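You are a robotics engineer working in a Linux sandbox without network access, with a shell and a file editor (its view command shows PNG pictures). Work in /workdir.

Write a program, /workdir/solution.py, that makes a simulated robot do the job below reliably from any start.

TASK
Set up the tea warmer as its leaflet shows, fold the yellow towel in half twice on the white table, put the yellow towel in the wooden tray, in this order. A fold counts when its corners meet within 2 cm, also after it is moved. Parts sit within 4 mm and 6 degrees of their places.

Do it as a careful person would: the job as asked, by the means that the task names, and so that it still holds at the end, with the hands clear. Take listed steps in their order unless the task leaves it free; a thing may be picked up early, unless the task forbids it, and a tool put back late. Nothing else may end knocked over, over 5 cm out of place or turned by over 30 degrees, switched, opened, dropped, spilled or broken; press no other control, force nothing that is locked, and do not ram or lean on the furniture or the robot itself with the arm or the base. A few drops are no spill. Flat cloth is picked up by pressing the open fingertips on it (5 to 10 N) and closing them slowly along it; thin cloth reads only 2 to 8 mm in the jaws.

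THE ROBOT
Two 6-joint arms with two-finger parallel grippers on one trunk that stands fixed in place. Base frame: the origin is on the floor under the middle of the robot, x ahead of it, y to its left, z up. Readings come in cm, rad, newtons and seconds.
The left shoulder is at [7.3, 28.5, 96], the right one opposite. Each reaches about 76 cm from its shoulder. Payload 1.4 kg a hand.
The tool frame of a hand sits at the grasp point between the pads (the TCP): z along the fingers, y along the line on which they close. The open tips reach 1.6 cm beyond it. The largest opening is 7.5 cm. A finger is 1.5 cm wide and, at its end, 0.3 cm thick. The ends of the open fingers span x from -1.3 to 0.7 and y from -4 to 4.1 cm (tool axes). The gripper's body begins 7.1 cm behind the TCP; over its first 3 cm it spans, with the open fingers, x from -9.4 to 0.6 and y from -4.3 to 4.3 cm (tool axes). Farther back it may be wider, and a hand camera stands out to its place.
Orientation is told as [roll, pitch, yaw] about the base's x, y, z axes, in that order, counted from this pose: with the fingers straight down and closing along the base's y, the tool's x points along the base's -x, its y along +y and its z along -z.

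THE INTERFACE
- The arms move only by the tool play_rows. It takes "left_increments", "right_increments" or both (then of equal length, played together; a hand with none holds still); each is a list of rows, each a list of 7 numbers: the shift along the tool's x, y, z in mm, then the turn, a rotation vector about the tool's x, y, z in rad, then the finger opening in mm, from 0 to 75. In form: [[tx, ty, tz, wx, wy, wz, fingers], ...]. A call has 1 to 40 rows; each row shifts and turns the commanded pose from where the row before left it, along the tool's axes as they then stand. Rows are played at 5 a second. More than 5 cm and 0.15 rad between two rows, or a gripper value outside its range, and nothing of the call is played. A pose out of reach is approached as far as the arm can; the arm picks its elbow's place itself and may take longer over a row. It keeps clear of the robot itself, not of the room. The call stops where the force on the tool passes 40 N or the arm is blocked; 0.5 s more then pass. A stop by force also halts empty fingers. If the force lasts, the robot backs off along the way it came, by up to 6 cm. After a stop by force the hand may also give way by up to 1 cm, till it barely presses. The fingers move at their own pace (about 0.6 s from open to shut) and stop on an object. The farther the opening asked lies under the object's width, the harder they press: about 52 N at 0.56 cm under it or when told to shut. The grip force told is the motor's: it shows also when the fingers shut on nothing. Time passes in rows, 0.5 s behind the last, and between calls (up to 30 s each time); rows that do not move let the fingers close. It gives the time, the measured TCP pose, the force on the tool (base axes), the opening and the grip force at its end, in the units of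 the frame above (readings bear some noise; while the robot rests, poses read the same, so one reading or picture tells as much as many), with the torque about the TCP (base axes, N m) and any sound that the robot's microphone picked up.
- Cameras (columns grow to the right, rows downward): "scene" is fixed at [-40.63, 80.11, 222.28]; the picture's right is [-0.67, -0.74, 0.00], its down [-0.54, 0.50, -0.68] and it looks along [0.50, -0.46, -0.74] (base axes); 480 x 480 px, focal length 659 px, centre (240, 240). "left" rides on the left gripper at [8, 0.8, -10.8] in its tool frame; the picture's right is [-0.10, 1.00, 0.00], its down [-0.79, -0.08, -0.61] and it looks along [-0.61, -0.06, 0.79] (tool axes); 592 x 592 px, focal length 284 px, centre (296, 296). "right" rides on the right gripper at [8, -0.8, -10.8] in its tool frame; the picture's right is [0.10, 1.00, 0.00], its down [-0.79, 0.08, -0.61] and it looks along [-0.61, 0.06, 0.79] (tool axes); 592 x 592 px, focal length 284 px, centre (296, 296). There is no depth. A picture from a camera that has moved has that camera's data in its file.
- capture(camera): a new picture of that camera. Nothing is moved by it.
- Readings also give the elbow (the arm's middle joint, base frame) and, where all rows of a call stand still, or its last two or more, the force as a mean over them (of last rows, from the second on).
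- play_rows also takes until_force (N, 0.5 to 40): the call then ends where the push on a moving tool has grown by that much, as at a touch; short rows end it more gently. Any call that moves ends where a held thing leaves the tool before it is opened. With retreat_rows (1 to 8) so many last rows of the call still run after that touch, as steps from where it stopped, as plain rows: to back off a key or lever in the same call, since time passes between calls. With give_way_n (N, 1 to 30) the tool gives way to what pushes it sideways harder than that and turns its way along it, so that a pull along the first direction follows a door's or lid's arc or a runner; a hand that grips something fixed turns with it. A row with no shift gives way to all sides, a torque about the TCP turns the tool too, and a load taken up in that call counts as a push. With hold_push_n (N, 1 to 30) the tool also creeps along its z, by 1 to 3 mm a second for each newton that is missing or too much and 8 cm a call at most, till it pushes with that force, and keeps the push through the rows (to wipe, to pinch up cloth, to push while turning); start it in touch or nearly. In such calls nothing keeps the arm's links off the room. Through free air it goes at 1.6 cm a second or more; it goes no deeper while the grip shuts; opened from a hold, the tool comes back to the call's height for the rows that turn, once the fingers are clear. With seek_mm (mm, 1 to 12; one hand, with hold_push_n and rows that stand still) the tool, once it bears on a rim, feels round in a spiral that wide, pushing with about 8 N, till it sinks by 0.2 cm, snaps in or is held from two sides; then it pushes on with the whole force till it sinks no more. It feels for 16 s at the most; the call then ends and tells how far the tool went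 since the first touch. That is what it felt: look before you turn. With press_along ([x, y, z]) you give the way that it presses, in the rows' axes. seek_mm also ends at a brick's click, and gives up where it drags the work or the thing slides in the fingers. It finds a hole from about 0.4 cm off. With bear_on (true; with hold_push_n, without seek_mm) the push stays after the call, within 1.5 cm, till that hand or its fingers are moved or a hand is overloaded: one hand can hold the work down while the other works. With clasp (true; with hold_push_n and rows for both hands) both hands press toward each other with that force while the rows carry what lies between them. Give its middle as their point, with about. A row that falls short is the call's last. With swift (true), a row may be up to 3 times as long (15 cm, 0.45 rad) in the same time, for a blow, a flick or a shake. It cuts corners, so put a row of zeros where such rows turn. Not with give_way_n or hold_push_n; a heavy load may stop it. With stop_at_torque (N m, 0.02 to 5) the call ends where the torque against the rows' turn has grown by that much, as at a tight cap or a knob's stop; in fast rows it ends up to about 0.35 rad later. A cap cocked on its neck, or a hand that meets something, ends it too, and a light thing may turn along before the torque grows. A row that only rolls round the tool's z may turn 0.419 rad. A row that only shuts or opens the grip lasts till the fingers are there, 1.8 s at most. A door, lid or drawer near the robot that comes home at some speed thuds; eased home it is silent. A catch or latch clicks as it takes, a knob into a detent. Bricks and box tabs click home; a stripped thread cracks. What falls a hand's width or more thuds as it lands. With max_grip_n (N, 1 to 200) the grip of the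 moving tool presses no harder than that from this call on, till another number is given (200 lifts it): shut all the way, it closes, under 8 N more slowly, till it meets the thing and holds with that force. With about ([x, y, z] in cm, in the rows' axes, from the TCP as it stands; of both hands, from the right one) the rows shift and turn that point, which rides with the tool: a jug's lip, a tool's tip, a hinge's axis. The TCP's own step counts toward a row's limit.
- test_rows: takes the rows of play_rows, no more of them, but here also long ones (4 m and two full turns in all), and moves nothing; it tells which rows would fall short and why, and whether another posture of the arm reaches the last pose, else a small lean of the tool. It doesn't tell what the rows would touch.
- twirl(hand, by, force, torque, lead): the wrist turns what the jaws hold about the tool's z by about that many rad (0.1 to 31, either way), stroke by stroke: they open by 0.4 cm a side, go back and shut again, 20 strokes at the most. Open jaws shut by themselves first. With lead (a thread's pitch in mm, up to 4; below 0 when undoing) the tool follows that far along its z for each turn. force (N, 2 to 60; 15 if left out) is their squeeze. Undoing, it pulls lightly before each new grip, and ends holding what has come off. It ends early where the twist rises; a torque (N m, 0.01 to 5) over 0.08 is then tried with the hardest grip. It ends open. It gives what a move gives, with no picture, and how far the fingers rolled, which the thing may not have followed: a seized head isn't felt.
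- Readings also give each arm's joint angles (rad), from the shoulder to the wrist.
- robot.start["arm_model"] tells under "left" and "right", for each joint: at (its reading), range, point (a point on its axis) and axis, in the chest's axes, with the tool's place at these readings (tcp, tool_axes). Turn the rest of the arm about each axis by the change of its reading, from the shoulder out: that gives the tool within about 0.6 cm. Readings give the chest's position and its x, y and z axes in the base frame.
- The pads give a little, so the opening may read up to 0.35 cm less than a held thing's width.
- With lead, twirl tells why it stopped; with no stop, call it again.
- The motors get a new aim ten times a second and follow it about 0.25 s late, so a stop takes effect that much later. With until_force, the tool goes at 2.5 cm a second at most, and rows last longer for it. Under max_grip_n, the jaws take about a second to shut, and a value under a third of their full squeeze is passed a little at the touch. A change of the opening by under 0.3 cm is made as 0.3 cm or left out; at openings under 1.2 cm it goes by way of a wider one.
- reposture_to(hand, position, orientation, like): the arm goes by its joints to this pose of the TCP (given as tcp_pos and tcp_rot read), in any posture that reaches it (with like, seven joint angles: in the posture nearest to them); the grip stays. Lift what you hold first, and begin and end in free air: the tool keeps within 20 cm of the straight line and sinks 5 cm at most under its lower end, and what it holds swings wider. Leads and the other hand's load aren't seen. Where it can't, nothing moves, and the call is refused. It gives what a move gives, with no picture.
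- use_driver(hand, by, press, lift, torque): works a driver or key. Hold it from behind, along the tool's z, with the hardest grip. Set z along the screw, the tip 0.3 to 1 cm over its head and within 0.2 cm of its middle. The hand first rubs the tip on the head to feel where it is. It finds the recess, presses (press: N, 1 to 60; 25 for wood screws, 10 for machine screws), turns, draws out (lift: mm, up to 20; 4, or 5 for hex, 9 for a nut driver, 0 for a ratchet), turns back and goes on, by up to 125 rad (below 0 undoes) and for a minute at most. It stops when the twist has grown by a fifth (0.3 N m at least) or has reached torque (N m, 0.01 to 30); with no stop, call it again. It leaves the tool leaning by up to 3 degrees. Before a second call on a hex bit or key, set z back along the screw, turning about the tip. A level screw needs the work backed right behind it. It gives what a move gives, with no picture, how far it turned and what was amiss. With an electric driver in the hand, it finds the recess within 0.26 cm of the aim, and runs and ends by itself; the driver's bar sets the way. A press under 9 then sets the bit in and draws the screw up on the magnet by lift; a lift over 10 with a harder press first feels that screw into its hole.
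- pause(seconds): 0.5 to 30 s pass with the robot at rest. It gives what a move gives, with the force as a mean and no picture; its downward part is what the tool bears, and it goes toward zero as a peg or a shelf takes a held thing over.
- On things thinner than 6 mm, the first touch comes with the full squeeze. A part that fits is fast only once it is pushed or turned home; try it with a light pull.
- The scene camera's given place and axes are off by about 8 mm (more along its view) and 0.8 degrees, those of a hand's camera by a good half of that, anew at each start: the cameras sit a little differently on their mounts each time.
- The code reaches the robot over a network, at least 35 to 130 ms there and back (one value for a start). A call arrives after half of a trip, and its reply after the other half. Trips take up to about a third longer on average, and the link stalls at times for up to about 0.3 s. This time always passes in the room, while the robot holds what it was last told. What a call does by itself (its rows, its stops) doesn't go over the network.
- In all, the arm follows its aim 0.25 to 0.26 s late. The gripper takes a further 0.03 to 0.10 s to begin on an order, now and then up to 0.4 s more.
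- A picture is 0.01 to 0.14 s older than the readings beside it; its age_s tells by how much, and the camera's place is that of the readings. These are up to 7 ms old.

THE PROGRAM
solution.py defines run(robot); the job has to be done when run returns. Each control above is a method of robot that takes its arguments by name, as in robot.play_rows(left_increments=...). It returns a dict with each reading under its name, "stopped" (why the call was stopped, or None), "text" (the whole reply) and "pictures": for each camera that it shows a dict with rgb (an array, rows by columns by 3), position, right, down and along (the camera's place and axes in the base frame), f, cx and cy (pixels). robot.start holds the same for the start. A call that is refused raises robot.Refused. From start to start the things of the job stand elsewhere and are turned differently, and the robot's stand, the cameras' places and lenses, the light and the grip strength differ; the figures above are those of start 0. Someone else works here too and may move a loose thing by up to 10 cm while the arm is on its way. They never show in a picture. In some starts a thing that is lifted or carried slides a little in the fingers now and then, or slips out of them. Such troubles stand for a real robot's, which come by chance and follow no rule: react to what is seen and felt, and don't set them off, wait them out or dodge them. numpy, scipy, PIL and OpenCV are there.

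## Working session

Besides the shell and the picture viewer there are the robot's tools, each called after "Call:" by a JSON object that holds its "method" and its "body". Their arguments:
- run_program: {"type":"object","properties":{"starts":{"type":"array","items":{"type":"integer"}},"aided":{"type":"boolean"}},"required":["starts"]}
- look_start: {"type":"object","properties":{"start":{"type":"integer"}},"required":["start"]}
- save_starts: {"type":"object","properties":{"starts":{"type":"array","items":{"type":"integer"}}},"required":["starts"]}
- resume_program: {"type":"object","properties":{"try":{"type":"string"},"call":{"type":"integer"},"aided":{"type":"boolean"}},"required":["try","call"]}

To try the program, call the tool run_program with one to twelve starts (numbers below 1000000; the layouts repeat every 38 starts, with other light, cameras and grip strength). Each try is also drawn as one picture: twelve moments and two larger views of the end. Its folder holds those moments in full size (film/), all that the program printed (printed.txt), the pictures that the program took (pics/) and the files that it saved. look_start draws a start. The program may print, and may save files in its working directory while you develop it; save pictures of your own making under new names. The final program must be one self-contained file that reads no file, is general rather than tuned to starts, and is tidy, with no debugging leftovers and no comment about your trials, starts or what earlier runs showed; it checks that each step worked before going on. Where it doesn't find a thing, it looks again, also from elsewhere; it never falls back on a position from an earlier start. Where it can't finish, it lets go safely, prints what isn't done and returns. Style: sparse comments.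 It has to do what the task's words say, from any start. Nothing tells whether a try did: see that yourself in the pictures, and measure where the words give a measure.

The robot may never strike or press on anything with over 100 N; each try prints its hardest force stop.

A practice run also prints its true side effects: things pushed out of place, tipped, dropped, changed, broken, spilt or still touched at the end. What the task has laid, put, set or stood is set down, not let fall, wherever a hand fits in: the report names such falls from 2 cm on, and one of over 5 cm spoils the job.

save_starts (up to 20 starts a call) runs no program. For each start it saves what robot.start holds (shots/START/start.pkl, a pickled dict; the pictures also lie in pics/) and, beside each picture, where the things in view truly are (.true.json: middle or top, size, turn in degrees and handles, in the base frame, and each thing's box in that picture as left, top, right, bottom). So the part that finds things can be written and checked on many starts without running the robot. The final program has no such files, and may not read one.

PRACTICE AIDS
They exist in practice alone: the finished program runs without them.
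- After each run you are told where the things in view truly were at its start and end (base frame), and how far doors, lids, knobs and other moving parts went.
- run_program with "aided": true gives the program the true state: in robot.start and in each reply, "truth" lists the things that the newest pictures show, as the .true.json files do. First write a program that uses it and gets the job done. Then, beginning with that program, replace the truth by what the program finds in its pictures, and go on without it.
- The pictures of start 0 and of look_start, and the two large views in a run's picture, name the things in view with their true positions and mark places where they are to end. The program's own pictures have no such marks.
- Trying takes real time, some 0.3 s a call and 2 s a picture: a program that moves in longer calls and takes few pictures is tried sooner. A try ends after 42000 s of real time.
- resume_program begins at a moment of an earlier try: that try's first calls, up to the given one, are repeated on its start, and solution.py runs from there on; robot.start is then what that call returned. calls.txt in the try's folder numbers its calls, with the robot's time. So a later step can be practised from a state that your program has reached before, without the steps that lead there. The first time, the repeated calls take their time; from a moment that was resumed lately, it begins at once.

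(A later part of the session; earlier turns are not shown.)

View /workdir/view/m.png

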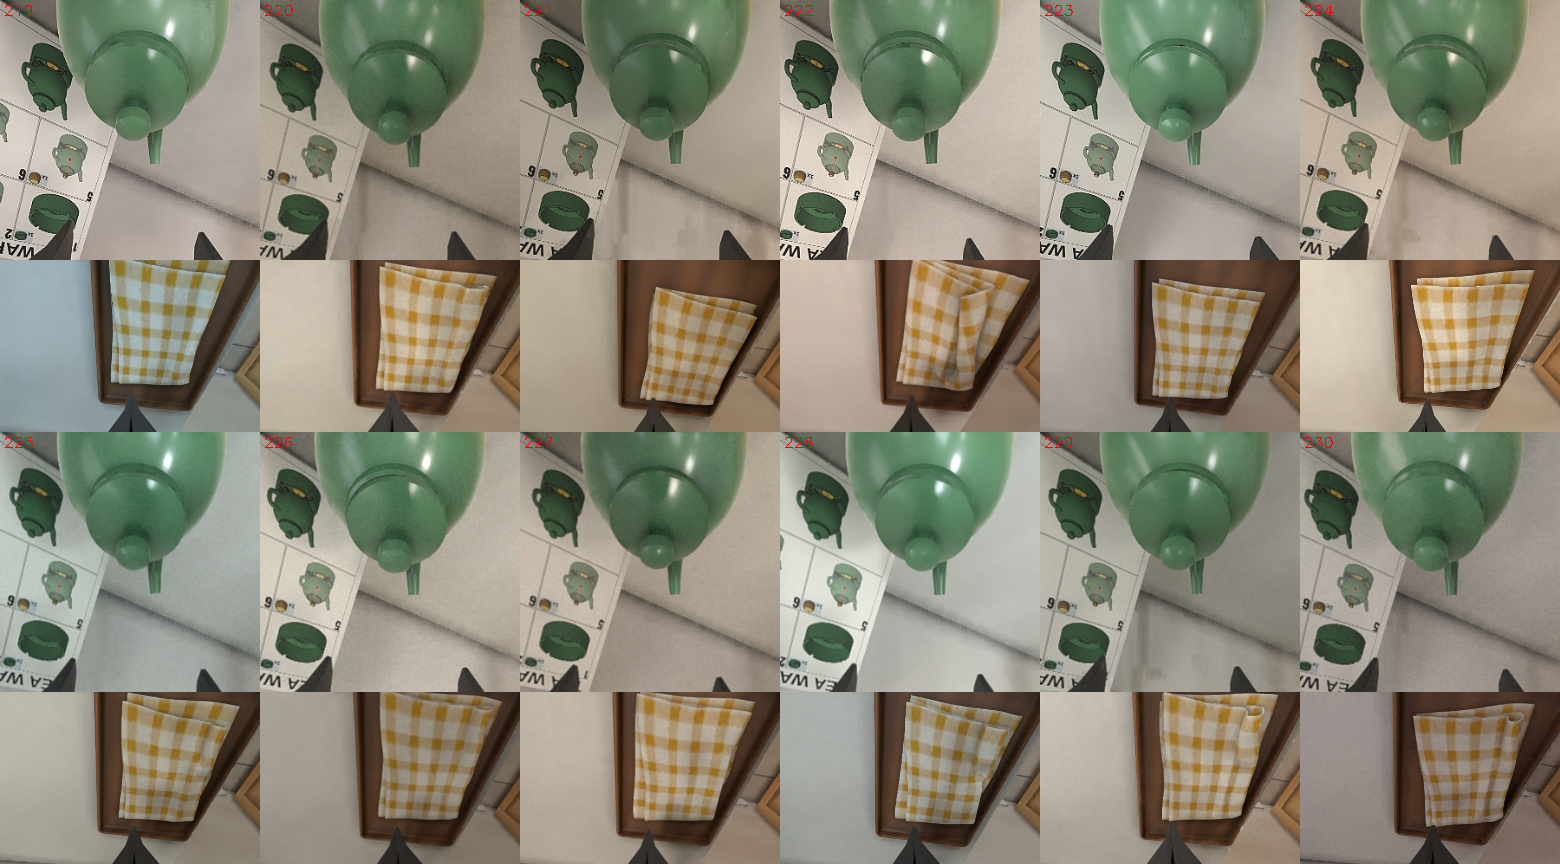

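```bash
cd /workdir && cmp solution.py keep/final_v1.py && echo same && wc -l solution.py && ls runs | grep '^113' | head -30 && ls runs/113_219 && head -5 runs/113_219/calls.txt && for d in runs/113_*/; do echo "$d calls=$(wc -l < $d/calls.txt) left_tool=$(grep -ci 'left the tool\|leaves the tool\|slid\|thud' $d/calls.txt) printed=$(wc -c < $d/printed.txt)"; done
```

```text
same
2121 solution.py
113_start219
113_start220
113_start221
113_start222
113_start223
113_start224
113_start225
113_start226
113_start227
113_start228
113_start229
113_start230ls: cannot access 'runs/113_219': No such file or directory
```

```bash
cd /workdir && grep -n "open(\|truth\|imwrite\|\.save(\|pickle\|import \|print(" solution.py; echo; grep -n "#" solution.py | head -60
```

```text
2:from collections import namedtuple
3:from itertools import product
5:import cv2
6:import numpy as np
7:from scipy import ndimage
8:from scipy.interpolate import CubicSpline
9:from scipy.spatial import ConvexHull, cKDTree
10:from scipy.spatial.transform import Rotation as Rot
2120:        print('Stopped: %s. Not done: %s.' % (trouble, '; '.join(name for name, _ in steps)))

12:TABLE = 74.0  # the world frame is tied to the table top; the hand cameras find how far off the arms read it
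30:# ---------------------------------------------------------------- poses
111:# ---------------------------------------------------------------- arms
117:    # Spread of: joint offsets, joint sag per N m, base tilt, tool offset, base shift, and what is left over at a posture.
136:        self.zero = np.zeros((6, len(self.SPREAD)))  # the arm reads its place best with the hand hanging ahead of the shoulder
238:# ---------------------------------------------------------------- shapes
242:EITHER = -DARK  # a step in brightness, whichever way
390:# One finger, in the tool frame: x, distance outward from the gripping face, z.
419:# ---------------------------------------------------------------- pictures
421:HAND = 15  # label of the fingers in a rendering; parts are numbered from 1
422:CLEAR_ROWS = 385  # below this row a hand camera sees its own gripper
544:# ---------------------------------------------------------------- what is where
735:        for thing in self.known():  # what the linear model misses in a large correction
847:# ---------------------------------------------------------------- moving and looking
1008:# ---------------------------------------------------------------- the tea warmer
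1010:# In the leaflet's order: what a part goes on and how high over that; the gripped width, the fingertips' height on the
1011:# part and their distance from its axis; spare opening, grip force, the hand's best lean, and how far off it may be let go.
1023:# How far the soft arm shifts a part, outward and to the left, as its seat takes the load, and again as the fingers open.
1045:    # -- finding
1114:    # -- planning
1181:    # -- handling
1320:        if thing.name == 'lid':  # it stands out from the pot only when seen from the side
1323:        if thing.name != 'teapot':  # seats centre the other parts
1358:            self.things['infuser'].fixed = thing.name == 'lid'  # mostly hidden parts are not followed any more
1388:            self.warmer.pinned = self.things['grate'].pinned = name != 'tealight'  # the pot will hide how they are turned
1402:# ---------------------------------------------------------------- seeing the towel
1506:# ---------------------------------------------------------------- the towel
1510:WIDE, NARROW = 4.2, 1.8  # the stroke of the jaws that pushes up a ridge
1511:JUT = 1.8  # how far the once folded towel has to jut over the tray's rim for a finger to get under it
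1512:HOLD = 10.4  # where that end is gripped, from its far corner
1514:DROOP = ((1.2, 1.5, 1.8, 2.1, 2.5, 3.0, 4.0),  # for each length that juts over the rim: how far inside and how high it ends
1583:        self.brink = None  # nearer than this, cloth may hang over the table's edge
1586:    # -- seeing
1640:    # -- handling
1660:        for _ in range(2):  # the push rolls the soft wrist, and one fingertip would not bear
1819:        ends = [2 * end for end in (near, far) if end is not None]  # one may be hidden, or hang over the table's edge
1833:        aside = room - np.clip(0.6 + room / 2, 1.2, 2.2)  # toward the tray, away from the dish
1939:            if excess > 0.4 and attempt % 4 < 3:  # a longer end droops, and the finger would only push it away
1989:        for _ in range(3):  # the flap may drag the lower half along
2057:        self.slide_jaws([arm], 0.0, 2, -0.2 * np.r_[out, 0])  # so the upper finger does not rake the top layers outward
2104:# ---------------------------------------------------------------- the job
```

```bash
cd /workdir && ls runs/113_start219 && head -c 900 runs/113_start219/calls.txt; echo; for d in runs/113_*/; do echo "$d calls=$(wc -l < $d/calls.txt) hits=$(grep -ci 'left the\|leaves the\|slid\|thud\|slip' $d/calls.txt) printed=$(wc -c < $d/printed.txt)"; done; sed -n 2100,2121p solution.py
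```

```text
calls.txt
film
film.png
pics
printed.txt
solution.py
1 0.2 s capture
2 0.3 s capture
3 3.5 s play_rows
4 5.9 s play_rows
5 6.0 s capture
6 13.5 s play_rows
7 13.6 s capture
8 16.7 s play_rows
9 16.8 s capture
10 22.1 s play_rows
11 22.2 s capture
12 25.9 s play_rows
13 26.0 s capture
14 29.4 s test_rows
15 32.5 s play_rows
16 32.5 s capture
17 34.4 s play_rows
18 34.5 s capture
19 35.8 s play_rows
20 35.9 s capture
21 37.0 s play_rows
22 37.1 s capture
23 39.6 s play_rows
24 39.7 s capture
25 41.7 s play_rows
26 41.8 s capture
27 45.5 s play_rows
28 45.5 s capture
29 47.6 s play_rows
30 47.7 s capture
31 49.0 s play_rows
32 49.1 s capture
33 52.9 s play_rows
34 53.0 s capture
35 54.4 s play_rows
36 56.8 s play_rows
37 56.9 s capture
38 57.7 s test_rows
39 60.3 s play_rows
40 60.4 s capture
41 62.1 s play_rows
42 62.5 s capture
43 64.0 s play_rows
44 64.1 s capture
45 65.2 s play_rows
46 65.3 s capture
47 67.4 s play_rows
48 67.4 s capture

runs/113_start219/ calls=378 hits=0 printed=0
runs/113_start220/ calls=362 hits=0 printed=0
runs/113_start221/ calls=376 hits=0 printed=0
runs/113_start222/ calls=381 hits=0 printed=0
runs/113_start223/ calls=378 hits=0 printed=0
runs/113_start224/ calls=388 hits=0 printed=0
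runs/113_start225/ calls=381 hits=0 printed=0
runs/113_start226/ calls=350 hits=0 printed=0
runs/113_start227/ calls=372 hits=0 printed=0
runs/113_start228/ calls=352 hits=0 printed=0
runs/113_start229/ calls=360 hits=0 printed=0
runs/113_start230/ calls=363 hits=0 printed=0
        places = (np.insert(point + grid((-12, 12), across, 0.3) @ axes, 2, TABLE + z, axis=1) for across, z in (((1, 19), 1), ((-0.4, -0.2), 2.5)))
        return [np.mean(lookup(not_wood(view.image), view.project(X)[0])) for X in places]


# ---------------------------------------------------------------- the job

def run(robot):
    worker = Worker(robot)
    tea, towel = TeaWarmer(worker), Towel(worker)
    steps = [('set up the tea warmer', tea.set_up), ('fold the towel in half', towel.first_fold),
             ('fold it in half again', towel.second_fold), ('put the towel in the tray', towel.into_tray),
             ('make sure that the tea warmer still stands', tea.check)]
    try:
        for arm in worker.arms:
            worker.calibrate(arm)
        worker.park(worker.left)
        while steps:
            steps[0][1]()
            steps.pop(0)
    except Exception as trouble:
        print('Stopped: %s. Not done: %s.' % (trouble, '; '.join(name for name, _ in steps)))
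    worker.withdraw()
```

Call:
{"method": "run_program", "body": {"starts": [231,232,233,234,235,236,237,238,239,240,241,242]}}

```text
start 231: the program ran to its end; ended at 606 s after 398 calls; force stops 0; side effects: none; picture: runs/114_start231/film.png
truly, at the start (base frame, cm): green tea warmer middle [54.0, -14.5, 76.5], turned -45.0 degrees; tealight middle [42.5, -18.0, 74.8], turned -90.0 degrees; cross grate middle [37.4, -28.3, 74.6], turned -44.0 degrees; green teapot middle [51.9, -40.8, 78.4], turned -180.0 degrees; ginger piece middle [34.5, -17.2, 74.8], turned -96.0 degrees; steel infuser middle [58.7, -29.3, 77.0], turned -81.0 degrees; blooming tea ball middle [37.7, -10.7, 76.0], turned -82.0 degrees; green teapot lid middle [36.0, -44.1, 75.9], turned -56.0 degrees; yellow towel middle [51.5, 12.9, 74.1], its own corners [[35.4, 31.2, 74.2], [36.6, -5.0, 74.3], [66.7, -4.9, 74.1], [65.5, 31.4, 74.1]], 100% lying open; white table top [56.5, 2.0, 74.0], turned -90.0 degrees; towel tray top [53.4, 43.7, 74.5], turned -1.0 degrees; little dish middle [37.7, -10.7, 74.6], turned -82.0 degrees; lower tree half middle [45.5, -66.1, 78.7], turned -90.0 degrees; gingerbread roof middle [31.5, -70.5, 75.2], turned 0.0 degrees; gingerbread fence middle [40.5, -70.5, 76.9], turned -90.0 degrees; gingerbread wall middle [50.5, -70.5, 78.4], turned -90.0 degrees
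truly, at the end (base frame, cm): green tea warmer middle [54.0, -14.5, 76.5], turned -45.0 degrees; tealight middle [54.0, -14.6, 75.4], turned -90.0 degrees; cross grate middle [54.1, -14.5, 78.8], turned -45.0 degrees; green teapot middle [53.8, -14.6, 83.8], turned -135.0 degrees; green teapot lid middle [54.0, -14.5, 89.6], turned -36.0 degrees; yellow towel middle [54.6, 44.6, 75.0], its own corners [[48.2, 34.9, 75.2], [47.7, 36.4, 74.6], [47.2, 36.4, 74.7], [47.8, 36.1, 75.0]], 27% lying open; white table top [56.5, 2.0, 74.0], turned -90.0 degrees; towel tray top [53.4, 43.7, 74.5], turned -1.0 degrees; wooden tray middle [53.4, 43.7, 75.2], turned -1.0 degrees; lower tree half middle [45.5, -66.1, 78.7], turned -90.0 degrees; little dish middle [37.7, -10.7, 74.6], turned -82.0 degrees; gingerbread roof middle [31.5, -70.5, 75.2], turned 0.0 degrees; gingerbread fence middle [40.5, -70.5, 76.9], turned -90.0 degrees; gingerbread wall middle [50.5, -70.5, 78.4], turned -90.0 degrees; biscuit rack middle [48.0, -70.5, 74.8], turned -90.0 degrees; pointed tree half middle [45.5, -74.9, 79.0], turned -90.0 degrees

start 232: the program ran to its end; ended at 566 s after 369 calls; force stops 0; side effects: none; picture: runs/114_start232/film.png
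truly, at the start (base frame, cm): green tea warmer middle [54.0, -14.5, 76.5], turned -45.0 degrees; tealight middle [41.6, -17.5, 74.8], turned -96.0 degrees; cross grate middle [37.8, -30.6, 74.6], turned -51.0 degrees; green teapot middle [53.9, -37.0, 78.4], turned 180.0 degrees; ginger piece middle [36.6, -18.6, 74.8], turned -87.0 degrees; steel infuser middle [56.0, -26.6, 77.0], turned -89.0 degrees; blooming tea ball middle [38.9, -8.6, 76.0], turned -93.0 degrees; green teapot lid middle [37.6, -45.8, 75.9], turned -163.0 degrees; yellow towel middle [51.5, 12.9, 74.1], its own corners [[35.4, 31.2, 74.2], [36.6, -5.0, 74.3], [66.7, -4.9, 74.1], [65.5, 31.4, 74.1]], 100% lying open; white table top [56.5, 2.0, 74.0], turned -90.0 degrees; towel tray top [54.6, 43.7, 74.5], turned -1.0 degrees; little dish middle [38.9, -8.6, 74.6], turned -93.0 degrees; lower tree half middle [45.5, -66.1, 78.7], turned -90.0 degrees; gingerbread roof middle [31.5, -70.5, 75.2], turned 0.0 degrees; gingerbread fence middle [40.5, -70.5, 76.9], turned -90.0 degrees; gingerbread wall middle [50.5, -70.5, 78.4], turned -90.0 degrees
truly, at the end (base frame, cm): green tea warmer middle [54.0, -14.5, 76.5], turned -45.0 degrees; tealight middle [54.0, -14.6, 75.4], turned -96.0 degrees; cross grate middle [54.0, -14.4, 78.8], turned -45.0 degrees; green teapot middle [53.9, -14.5, 83.8], turned -134.0 degrees; green teapot lid middle [54.2, -14.4, 89.6], turned -143.0 degrees; yellow towel middle [55.8, 44.5, 75.0], its own corners [[48.6, 36.2, 75.4], [49.0, 35.8, 74.6], [48.3, 35.9, 74.7], [48.7, 36.3, 75.0]], 27% lying open; white table top [56.5, 2.0, 74.0], turned -90.0 degrees; towel tray top [54.6, 43.7, 74.5], turned -1.0 degrees; wooden tray middle [54.6, 43.7, 75.2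], turned -1.0 degrees; lower tree half middle [45.5, -66.1, 78.7], turned -90.0 degrees; gingerbread roof middle [31.5, -70.5, 75.2], turned 0.0 degrees; gingerbread fence middle [40.5, -70.5, 76.9], turned -90.0 degrees; little dish middle [38.9, -8.6, 74.6], turned -93.0 degrees; gingerbread wall middle [50.5, -70.5, 78.4], turned -90.0 degrees; biscuit rack middle [48.0, -70.5, 74.8], turned -90.0 degrees; pointed tree half middle [45.5, -74.9, 79.0], turned -90.0 degrees

start 233: the program ran to its end; ended at 577 s after 377 calls; force stops 0; side effects: none; picture: runs/114_start233/film.png
truly, at the start (base frame, cm): green tea warmer middle [49.0, -24.5, 76.5], turned -45.0 degrees; tealight middle [36.1, -27.8, 74.8], turned -87.0 degrees; cross grate middle [33.9, -38.7, 74.6], turned -53.0 degrees; green teapot middle [48.0, -50.8, 78.4], turned 167.0 degrees; ginger piece middle [29.0, -27.9, 74.8], turned -104.0 degrees; steel infuser middle [48.0, -35.5, 77.0], turned -90.0 degrees; blooming tea ball middle [34.0, -21.0, 76.0], turned -88.0 degrees; green teapot lid middle [31.1, -57.7, 75.9], turned 100.0 degrees; yellow towel middle [46.5, 2.9, 74.1], its own corners [[30.4, 21.2, 74.2], [31.6, -15.0, 74.3], [61.7, -14.9, 74.1], [60.5, 21.4, 74.1]], 100% lying open; towel tray top [46.8, 33.4, 74.5], turned -2.0 degrees; little dish middle [34.0, -21.0, 74.6], turned -88.0 degrees; wooden tray middle [46.8, 33.4, 75.2], turned -2.0 degrees; teapot leaflet middle [68.9, -38.0, 85.4], turned -90.0 degrees
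truly, at the end (base frame, cm): green tea warmer middle [48.9, -24.6, 76.5], turned -45.0 degrees; tealight middle [48.8, -24.5, 75.4], turned -67.0 degrees; cross grate middle [48.8, -24.6, 78.8], turned -45.0 degrees; green teapot middle [48.9, -24.7, 83.8], turned -134.0 degrees; green teapot lid middle [48.9, -24.4, 89.6], turned 120.0 degrees; yellow towel middle [46.7, 33.5, 75.0], its own corners [[38.2, 26.0, 75.3], [39.1, 26.0, 74.6], [38.5, 26.1, 74.7], [38.6, 25.7, 75.1]], 27% lying open; white table top [51.5, -8.0, 74.0], turned -90.0 degrees; towel tray top [46.8, 33.4, 74.5], turned -2.0 degrees; little dish middle [34.0, -21.0, 74.6], turned -88.0 degrees; wooden tray middle [46.8, 33.4, 75.2], turned -2.0 degrees; lower tree half middle [40.5, -76.1, 78.7], turned -90.0 degrees; teapot leaflet middle [68.9, -38.0, 85.4], turned -90.0 degrees

start 234: the program ran to its end; ended at 560 s after 375 calls; force stops 0; side effects: none; picture: runs/114_start234/film.png
truly, at the start (base frame, cm): green tea warmer middle [49.0, -29.5, 76.5], turned -45.0 degrees; tealight middle [36.2, -63.8, 74.8], turned 31.0 degrees; cross grate middle [34.0, -43.0, 74.6], turned -45.0 degrees; green teapot middle [48.0, -51.3, 78.4], turned -180.0 degrees; ginger piece middle [30.5, -33.8, 74.8], turned -55.0 degrees; steel infuser middle [48.0, -40.5, 77.0], turned -90.0 degrees; blooming tea ball middle [32.3, -24.4, 76.0], turned -113.0 degrees; green teapot lid middle [32.8, -55.5, 75.9], turned -96.0 degrees; yellow towel middle [46.5, -2.1, 74.1], its own corners [[30.4, 16.2, 74.2], [31.6, -20.0, 74.3], [61.7, -19.9, 74.1], [60.5, 16.4, 74.1]], 100% lying open; white table top [51.5, -13.0, 74.0], turned -90.0 degrees; towel tray top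 [41.7, 28.1, 74.5], turned 3.0 degrees; little dish middle [32.3, -24.4, 74.6], turned -113.0 degrees; wooden tray middle [41.7, 28.1, 75.2], turned 3.0 degrees; lower tree half middle [40.5, -81.1, 78.7], turned -90.0 degrees; gingerbread roof middle [26.5, -85.5, 75.2], turned 0.0 degrees; gingerbread fence middle [35.5, -85.5, 76.9], turned -90.0 degrees
truly, at the end (base frame, cm): green tea warmer middle [49.0, -29.5, 76.5], turned -45.0 degrees; tealight middle [49.0, -29.6, 75.4], turned 51.0 degrees; cross grate middle [49.1, -29.5, 78.8], turned -45.0 degrees; green teapot middle [49.1, -29.4, 83.8], turned -135.0 degrees; green teapot lid middle [49.1, -29.5, 89.6], turned -76.0 degrees; yellow towel middle [42.3, 27.8, 75.0], its own corners [[35.0, 19.0, 75.3], [35.5, 19.7, 74.6], [34.5, 19.7, 74.7], [35.4, 18.8, 75.0]], 28% lying open; white table top [51.5, -13.0, 74.0], turned -90.0 degrees; towel tray top [41.7, 28.1, 74.5], turned 3.0 degrees; little dish middle [32.3, -24.4, 74.6], turned -113.0 degrees; wooden tray middle [41.7, 28.1, 75.2], turned 3.0 degrees; teapot leaflet middle [68.9, -43.0, 85.4], turned -90.0 degrees

start 235: the program ran to its end; ended at 540 s after 358 calls; force stops 0; side effects: none; picture: runs/114_start235/film.png
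truly, at the start (base frame, cm): green tea warmer middle [54.0, -29.5, 76.5], turned -45.0 degrees; tealight middle [40.4, -34.7, 74.8], turned -84.0 degrees; cross grate middle [37.4, -41.7, 74.6], turned -49.0 degrees; green teapot middle [53.9, -52.0, 78.4], turned 180.0 degrees; ginger piece middle [41.1, -42.0, 74.8], turned -104.0 degrees; steel infuser middle [53.3, -40.9, 77.0], turned -92.0 degrees; blooming tea ball middle [36.7, -24.9, 76.0], turned -88.0 degrees; green teapot lid middle [52.3, -63.1, 75.9], turned 96.0 degrees; yellow towel middle [51.5, -2.1, 74.1], its own corners [[35.4, 16.2, 74.2], [36.6, -20.0, 74.3], [66.7, -19.9, 74.1], [65.5, 16.4, 74.1]], 100% lying open; towel tray top [46.8, 27.5, 74.5], turned 0.0 degrees; little dish middle [36.7, -24.9, 74.6], turned -88.0 degrees; wooden tray middle [46.8, 27.5, 75.2], turned 0.0 degrees
truly, at the end (base frame, cm): green tea warmer middle [54.0, -29.5, 76.5], turned -45.0 degrees; tealight middle [53.9, -29.4, 75.4], turned -45.0 degrees; cross grate middle [54.0, -29.6, 78.8], turned -45.0 degrees; green teapot middle [54.0, -29.7, 83.8], turned -133.0 degrees; steel infuser middle [53.9, -29.5, 85.4], turned 179.0 degrees; green teapot lid middle [54.0, -29.4, 89.6], turned 116.0 degrees; yellow towel middle [46.3, 28.1, 75.0], its own corners [[37.3, 20.5, 75.3], [38.6, 20.8, 74.6], [37.8, 20.9, 74.7], [37.7, 21.3, 74.9]], 26% lying open; white table top [56.5, -13.0, 74.0], turned -90.0 degrees; towel tray top [46.8, 27.4, 74.5], turned 0.0 degrees; little dish middle [36.7, -24.9, 74.6], turned -88.0 degrees; wooden tray middle [46.8, 27.4, 75.2], turned 0.0 degrees

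start 236: the program ran to its end; ended at 573 s after 379 calls; force stops 0; side effects: none; picture: runs/114_start236/film.png
truly, at the start (base frame, cm): green tea warmer middle [59.0, -29.5, 76.5], turned -45.0 degrees; tealight middle [46.9, -35.2, 74.8], turned -94.0 degrees; cross grate middle [44.0, -43.0, 74.6], turned -45.0 degrees; green teapot middle [59.1, -52.1, 78.4], turned -179.0 degrees; ginger piece middle [39.8, -36.9, 74.8], turned -99.0 degrees; steel infuser middle [58.0, -40.5, 77.0], turned -90.0 degrees; blooming tea ball middle [40.7, -27.6, 76.0], turned -101.0 degrees; green teapot lid middle [41.6, -58.0, 75.9], turned -88.0 degrees; yellow towel middle [56.5, -2.1, 74.1], its own corners [[40.4, 16.2, 74.2], [41.6, -20.0, 74.3], [71.7, -19.9, 74.1], [70.5, 16.4, 74.1]], 100% lying open; white table top [61.5, -13.0, 74.0], turned -90.0 degrees; towel tray top [57.9, 28.1, 74.5], turned 2.0 degrees; little dish middle [40.7, -27.6, 74.6], turned -101.0 degrees
truly, at the end (base frame, cm): green tea warmer middle [59.0, -29.5, 76.5], turned -45.0 degrees; tealight middle [59.0, -29.5, 75.4], turned -55.0 degrees; cross grate middle [58.9, -29.5, 78.8], turned -45.0 degrees; green teapot middle [58.9, -29.3, 83.8], turned 134.0 degrees; green teapot lid middle [59.0, -29.6, 89.6], turned -68.0 degrees; yellow towel middle [56.9, 27.1, 74.9], its own corners [[48.4, 20.0, 75.3], [49.1, 19.6, 74.6], [48.3, 19.7, 74.7], [48.5, 19.5, 75.0]], 27% lying open; towel tray top [57.7, 27.9, 74.5], turned 2.0 degrees; little dish middle [40.7, -27.6, 74.6], turned -101.0 degrees; wooden tray middle [57.7, 27.9, 75.2], turned 2.0 degrees

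start 237: the program ran to its end; ended at 572 s after 356 calls; force stops 0; side effects: none; picture: runs/114_start237/film.png
truly, at the start (base frame, cm): green tea warmer middle [49.0, -29.5, 76.5], turned -45.0 degrees; tealight middle [36.0, -32.2, 74.8], turned -97.0 degrees; cross grate middle [34.1, -46.3, 74.6], turned -30.0 degrees; green teapot middle [46.8, -52.1, 78.4], turned -175.0 degrees; ginger piece middle [30.3, -34.1, 74.8], turned -99.0 degrees; steel infuser middle [48.4, -40.7, 77.0], turned -88.0 degrees; blooming tea ball middle [33.8, -24.3, 76.0], turned -101.0 degrees; green teapot lid middle [34.3, -64.6, 75.9], turned -113.0 degrees; yellow towel middle [46.5, -2.1, 74.1], its own corners [[30.4, 16.2, 74.2], [31.6, -20.0, 74.3], [61.7, -19.9, 74.1], [60.5, 16.4, 74.1]], 100% lying open; white table top [51.5, -13.0, 74.0], turned -90.0 degrees; towel tray top [47.6, 27.6, 74.5], turned 0.0 degrees; little dish middle [33.8, -24.3, 74.6], turned -101.0 degrees; wooden tray middle [47.6, 27.6, 75.2], turned 0.0 degrees; lower tree half middle [40.5, -81.1, 78.7], turned -90.0 degrees; gingerbread roof middle [26.5, -85.5, 75.2], turned 0.0 degrees; gingerbread fence middle [35.5, -85.5, 76.9], turned -90.0 degrees
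truly, at the end (base frame, cm): green tea warmer middle [49.0, -29.5, 76.5], turned -45.0 degrees; tealight middle [49.0, -29.6, 75.4], turned -98.0 degrees; cross grate middle [49.0, -29.4, 78.8], turned -45.0 degrees; green teapot middle [48.9, -29.5, 83.8], turned -134.0 degrees; green teapot lid middle [49.0, -29.4, 89.6], turned -93.0 degrees; yellow towel middle [47.2, 27.9, 75.0], its own corners [[39.1, 20.0, 75.3], [39.2, 20.5, 74.6], [38.6, 20.7, 74.7], [38.9, 20.8, 75.0]], 27% lying open; white table top [51.5, -13.0, 74.0], turned -90.0 degrees; towel tray top [47.6, 27.5, 74.5], turned 0.0 degrees; little dish middle [33.8, -24.3, 74.6], turned -101.0 degrees; wooden tray middle [47.6, 27.5, 75.2], turned 0.0 degrees; teapot leaflet middle [68.9, -43.0, 85.4], turned -90.0 degrees

start 238: the program ran to its end; ended at 602 s after 411 calls; force stops 0; side effects: none; picture: runs/114_start238/film.png
truly, at the start (base frame, cm): green tea warmer middle [54.0, -34.5, 76.5], turned -45.0 degrees; tealight middle [52.3, -66.4, 74.8], turned -24.0 degrees; cross grate middle [37.8, -47.4, 74.6], turned -47.0 degrees; green teapot middle [53.9, -57.0, 78.4], turned 180.0 degrees; ginger piece middle [35.3, -41.1, 74.8], turned -75.0 degrees; steel infuser middle [53.0, -45.5, 77.0], turned -90.0 degrees; blooming tea ball middle [39.6, -29.0, 76.0], turned -98.0 degrees; green teapot lid middle [35.9, -65.1, 75.9], turned 93.0 degrees; yellow towel middle [51.5, -7.1, 74.1], its own corners [[35.4, 11.2, 74.2], [36.6, -25.0, 74.3], [66.7, -24.9, 74.1], [65.5, 11.4, 74.1]], 100% lying open; white table top [56.5, -18.0, 74.0], turned -90.0 degrees; towel tray top [49.3, 23.6, 74.5], turned -1.0 degrees; little dish middle [39.6, -29.0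, 74.6], turned -98.0 degrees; wooden tray middle [49.3, 23.6, 75.2], turned -1.0 degrees
truly, at the end (base frame, cm): green tea warmer middle [54.0, -34.5, 76.5], turned -45.0 degrees; tealight middle [54.1, -34.5, 75.4], turned -25.0 degrees; cross grate middle [53.9, -34.5, 78.8], turned -45.0 degrees; green teapot middle [53.9, -34.7, 83.8], turned -134.0 degrees; steel infuser middle [53.9, -34.4, 85.4], turned -151.0 degrees; green teapot lid middle [54.0, -34.4, 89.6], turned 113.0 degrees; yellow towel middle [48.3, 23.6, 75.0], its own corners [[39.5, 16.1, 75.2], [39.8, 16.7, 74.6], [39.1, 17.2, 74.8], [39.4, 17.5, 75.0]], 26% lying open; white table top [56.5, -18.0, 74.0], turned -90.0 degrees; towel tray top [49.3, 23.7, 74.5], turned -1.0 degrees; little dish middle [39.6, -29.0, 74.6], turned -98.0 degrees; wooden tray middle [49.3, 23.7, 75.2], turned -1.0 degrees

start 239: the program ran to its end; ended at 551 s after 369 calls; force stops 0; side effects: none; picture: runs/114_start239/film.png
truly, at the start (base frame, cm): green tea warmer middle [44.0, -19.5, 76.5], turned -45.0 degrees; tealight middle [37.9, -31.7, 74.8], turned -74.0 degrees; cross grate middle [27.9, -30.7, 74.6], turned -36.0 degrees; green teapot middle [43.2, -45.3, 78.4], turned -175.0 degrees; ginger piece middle [24.6, -0.9, 74.8], turned 162.0 degrees; steel infuser middle [49.0, -32.6, 77.0], turned -64.0 degrees; blooming tea ball middle [26.6, -15.7, 76.0], turned -91.0 degrees; green teapot lid middle [26.5, -48.2, 75.9], turned -22.0 degrees; yellow towel middle [41.5, 7.9, 74.1], its own corners [[25.4, 26.2, 74.2], [26.6, -10.0, 74.3], [56.7, -9.9, 74.1], [55.5, 26.4, 74.1]], 100% lying open; white table top [46.5, -3.0, 74.0], turned -90.0 degrees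; towel tray top [41.5, 38.5, 74.5], turned 0.0 degrees; little dish middle [26.6, -15.7, 74.6], turned -91.0 degrees; wooden tray middle [41.5, 38.5, 75.2], turned 0.0 degrees; teapot leaflet middle [63.9, -33.0, 85.4], turned -90.0 degrees
truly, at the end (base frame, cm): green tea warmer middle [44.0, -19.5, 76.5], turned -45.0 degrees; tealight middle [43.9, -19.5, 75.4], turned -64.0 degrees; cross grate middle [44.0, -19.4, 78.8], turned -45.0 degrees; green teapot middle [43.8, -19.6, 83.8], turned -135.0 degrees; green teapot lid middle [44.0, -19.4, 89.6], turned -12.0 degrees; yellow towel middle [41.8, 38.6, 75.0], its own corners [[33.1, 31.2, 75.2], [34.6, 30.3, 74.6], [33.8, 30.6, 74.8], [33.9, 31.4, 75.0]], 27% lying open; white table top [46.5, -3.0, 74.0], turned -90.0 degrees; towel tray top [41.5, 37.7, 74.5], turned 1.0 degrees; wooden tray middle [41.5, 37.7, 75.2], turned 1.0 degrees; little dish middle [26.6, -15.7, 74.6], turned -91.0 degrees; lower tree half middle [35.5, -71.1, 78.7], turned -90.0 degrees; teapot leaflet middle [63.9, -33.0, 85.4], turned -90.0 degrees; gingerbread fence middle [30.5, -75.5, 76.9], turned -90.0 degrees; gingerbread wall middle [40.5, -75.5, 78.4], turned -90.0 degrees; gingerbread roof middle [21.5, -75.5, 75.2], turned 0.0 degrees; biscuit rack middle [38.0, -75.5, 74.8], turned -90.0 degrees

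start 240: the program ran to its end; ended at 570 s after 377 calls; force stops 0; side effects: none; picture: runs/114_start240/film.png
truly, at the start (base frame, cm): green tea warmer middle [44.0, -24.5, 76.5], turned -45.0 degrees; tealight middle [32.3, -27.3, 74.8], turned -89.0 degrees; cross grate middle [28.0, -36.6, 74.6], turned -45.0 degrees; green teapot middle [41.5, -46.5, 78.4], turned 179.0 degrees; ginger piece middle [23.8, -34.6, 74.8], turned -93.0 degrees; steel infuser middle [43.0, -35.5, 77.0], turned -90.0 degrees; blooming tea ball middle [27.8, -19.6, 76.0], turned -93.0 degrees; green teapot lid middle [25.7, -55.0, 75.9], turned -112.0 degrees; yellow towel middle [41.5, 2.9, 74.1], its own corners [[25.4, 21.2, 74.2], [26.6, -15.0, 74.3], [56.7, -14.9, 74.1], [55.5, 21.4, 74.1]], 100% lying open; white table top [46.5, -8.0, 74.0], turned -90.0 degrees; towel tray top [44.8, 32.6, 74.5], turned 0.0 degrees; little dish middle [27.8, -19.6, 74.6], turned -93.0 degrees; teapot leaflet middle [63.9, -38.0, 85.4], turned -90.0 degrees; wooden tray middle [44.8, 32.6, 75.2], turned 0.0 degrees
truly, at the end (base frame, cm): green tea warmer middle [44.0, -24.5, 76.5], turned -45.0 degrees; tealight middle [43.9, -24.4, 75.4], turned -88.0 degrees; cross grate middle [44.0, -24.5, 78.8], turned -45.0 degrees; green teapot middle [44.0, -24.7, 83.8], turned -133.0 degrees; green teapot lid middle [44.1, -24.4, 89.6], turned -92.0 degrees; yellow towel middle [43.9, 33.2, 75.0], its own corners [[34.9, 26.4, 75.3], [36.0, 25.7, 74.6], [35.0, 26.1, 74.8], [35.6, 26.7, 75.0]], 26% lying open; white table top [46.5, -8.0, 74.0], turned -90.0 degrees; towel tray top [44.9, 32.7, 74.5], turned -1.0 degrees; wooden tray middle [44.9, 32.7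, 75.2], turned -1.0 degrees; little dish middle [27.8, -19.6, 74.6], turned -93.0 degrees; teapot leaflet middle [63.9, -38.0, 85.4], turned -90.0 degrees; lower tree half middle [35.5, -76.1, 78.7], turned -90.0 degrees

start 241: the program ran to its end; ended at 575 s after 391 calls; force stops 0; side effects: none; picture: runs/114_start241/film.png
truly, at the start (base frame, cm): green tea warmer middle [54.0, -19.5, 76.5], turned -45.0 degrees; tealight middle [40.2, -24.3, 74.8], turned -95.0 degrees; cross grate middle [38.3, -31.8, 74.6], turned -50.0 degrees; green teapot middle [53.0, -46.6, 78.4], turned -178.0 degrees; ginger piece middle [35.0, -22.1, 74.8], turned -93.0 degrees; steel infuser middle [55.3, -31.0, 77.0], turned -90.0 degrees; blooming tea ball middle [38.6, -15.0, 76.0], turned -94.0 degrees; green teapot lid middle [35.9, -48.6, 75.9], turned -42.0 degrees; yellow towel middle [51.5, 7.9, 74.1], its own corners [[35.4, 26.2, 74.2], [36.6, -10.0, 74.3], [66.7, -9.9, 74.1], [65.5, 26.4, 74.1]], 100% lying open; white table top [56.5, -3.0, 74.0], turned -90.0 degrees; towel tray top [50.3, 37.4, 74.5], turned 0.0 degrees; little dish middle [38.6, -15.0, 74.6], turned -94.0 degrees; gingerbread roof middle [31.5, -75.5, 75.2], turned 0.0 degrees; lower tree half middle [45.5, -71.1, 78.7], turned -90.0 degrees; gingerbread fence middle [40.5, -75.5, 76.9], turned -90.0 degrees; wooden tray middle [50.3, 37.4, 75.2], turned 0.0 degrees
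truly, at the end (base frame, cm): green tea warmer middle [54.0, -19.5, 76.5], turned -45.0 degrees; tealight middle [54.1, -19.4, 75.4], turned -76.0 degrees; cross grate middle [53.9, -19.5, 78.8], turned -46.0 degrees; green teapot middle [53.9, -19.7, 83.8], turned -135.0 degrees; green teapot lid middle [54.0, -19.4, 89.6], turned -21.0 degrees; yellow towel middle [50.1, 38.6, 75.0], its own corners [[42.0, 30.6, 75.3], [42.1, 30.8, 74.6], [41.5, 31.0, 74.8], [42.2, 31.6, 75.0]], 27% lying open; white table top [56.5, -3.0, 74.0], turned -90.0 degrees; towel tray top [50.3, 37.3, 74.5], turned 0.0 degrees; wooden tray middle [50.3, 37.3, 75.2], turned 0.0 degrees; little dish middle [38.6, -15.0, 74.6], turned -94.0 degrees; lower tree half middle [45.5, -71.1, 78.7], turned -90.0 degrees; gingerbread roof middle [31.5, -75.5, 75.2], turned 0.0 degrees; gingerbread fence middle [40.5, -75.5, 76.9], turned -90.0 degrees

start 242: the program ran to its end; ended at 584 s after 387 calls; force stops 0; side effects: none; picture: runs/114_start242/film.png
truly, at the start (base frame, cm): green tea warmer middle [59.0, -34.5, 76.5], turned -45.0 degrees; tealight middle [46.3, -37.3, 74.8], turned -87.0 degrees; cross grate middle [43.6, -50.5, 74.6], turned -55.0 degrees; green teapot middle [58.9, -57.0, 78.4], turned 180.0 degrees; ginger piece middle [39.8, -37.5, 74.8], turned -94.0 degrees; steel infuser middle [61.5, -45.6, 77.0], turned -91.0 degrees; blooming tea ball middle [43.3, -29.8, 76.0], turned -103.0 degrees; green teapot lid middle [43.6, -65.8, 75.9], turned -176.0 degrees; yellow towel middle [56.5, -7.1, 74.1], its own corners [[40.4, 11.2, 74.2], [41.6, -25.0, 74.3], [71.7, -24.9, 74.1], [70.5, 11.4, 74.1]], 100% lying open; white table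 top [61.5, -18.0, 74.0], turned -90.0 degrees; towel tray top [56.5, 23.5, 74.5], turned 0.0 degrees; little dish middle [43.3, -29.8, 74.6], turned -103.0 degrees; wooden tray middle [56.5, 23.5, 75.2], turned 0.0 degrees
truly, at the end (base frame, cm): green tea warmer middle [59.0, -34.5, 76.5], turned -45.0 degrees; tealight middle [58.9, -34.4, 75.4], turned -87.0 degrees; cross grate middle [58.9, -34.5, 78.8], turned -45.0 degrees; green teapot middle [58.9, -34.5, 83.8], turned -134.0 degrees; green teapot lid middle [59.1, -34.3, 89.6], turned -156.0 degrees; yellow towel middle [56.7, 23.3, 74.9], its own corners [[49.2, 14.7, 75.3], [49.2, 15.5, 74.6], [48.6, 15.5, 74.7], [49.1, 15.2, 75.0]], 27% lying open; towel tray top [56.5, 23.6, 74.5], turned 0.0 degrees; little dish middle [43.3, -29.8, 74.6], turned -103.0 degrees; wooden tray middle [56.5, 23.6, 75.2], turned 0.0 degrees
```

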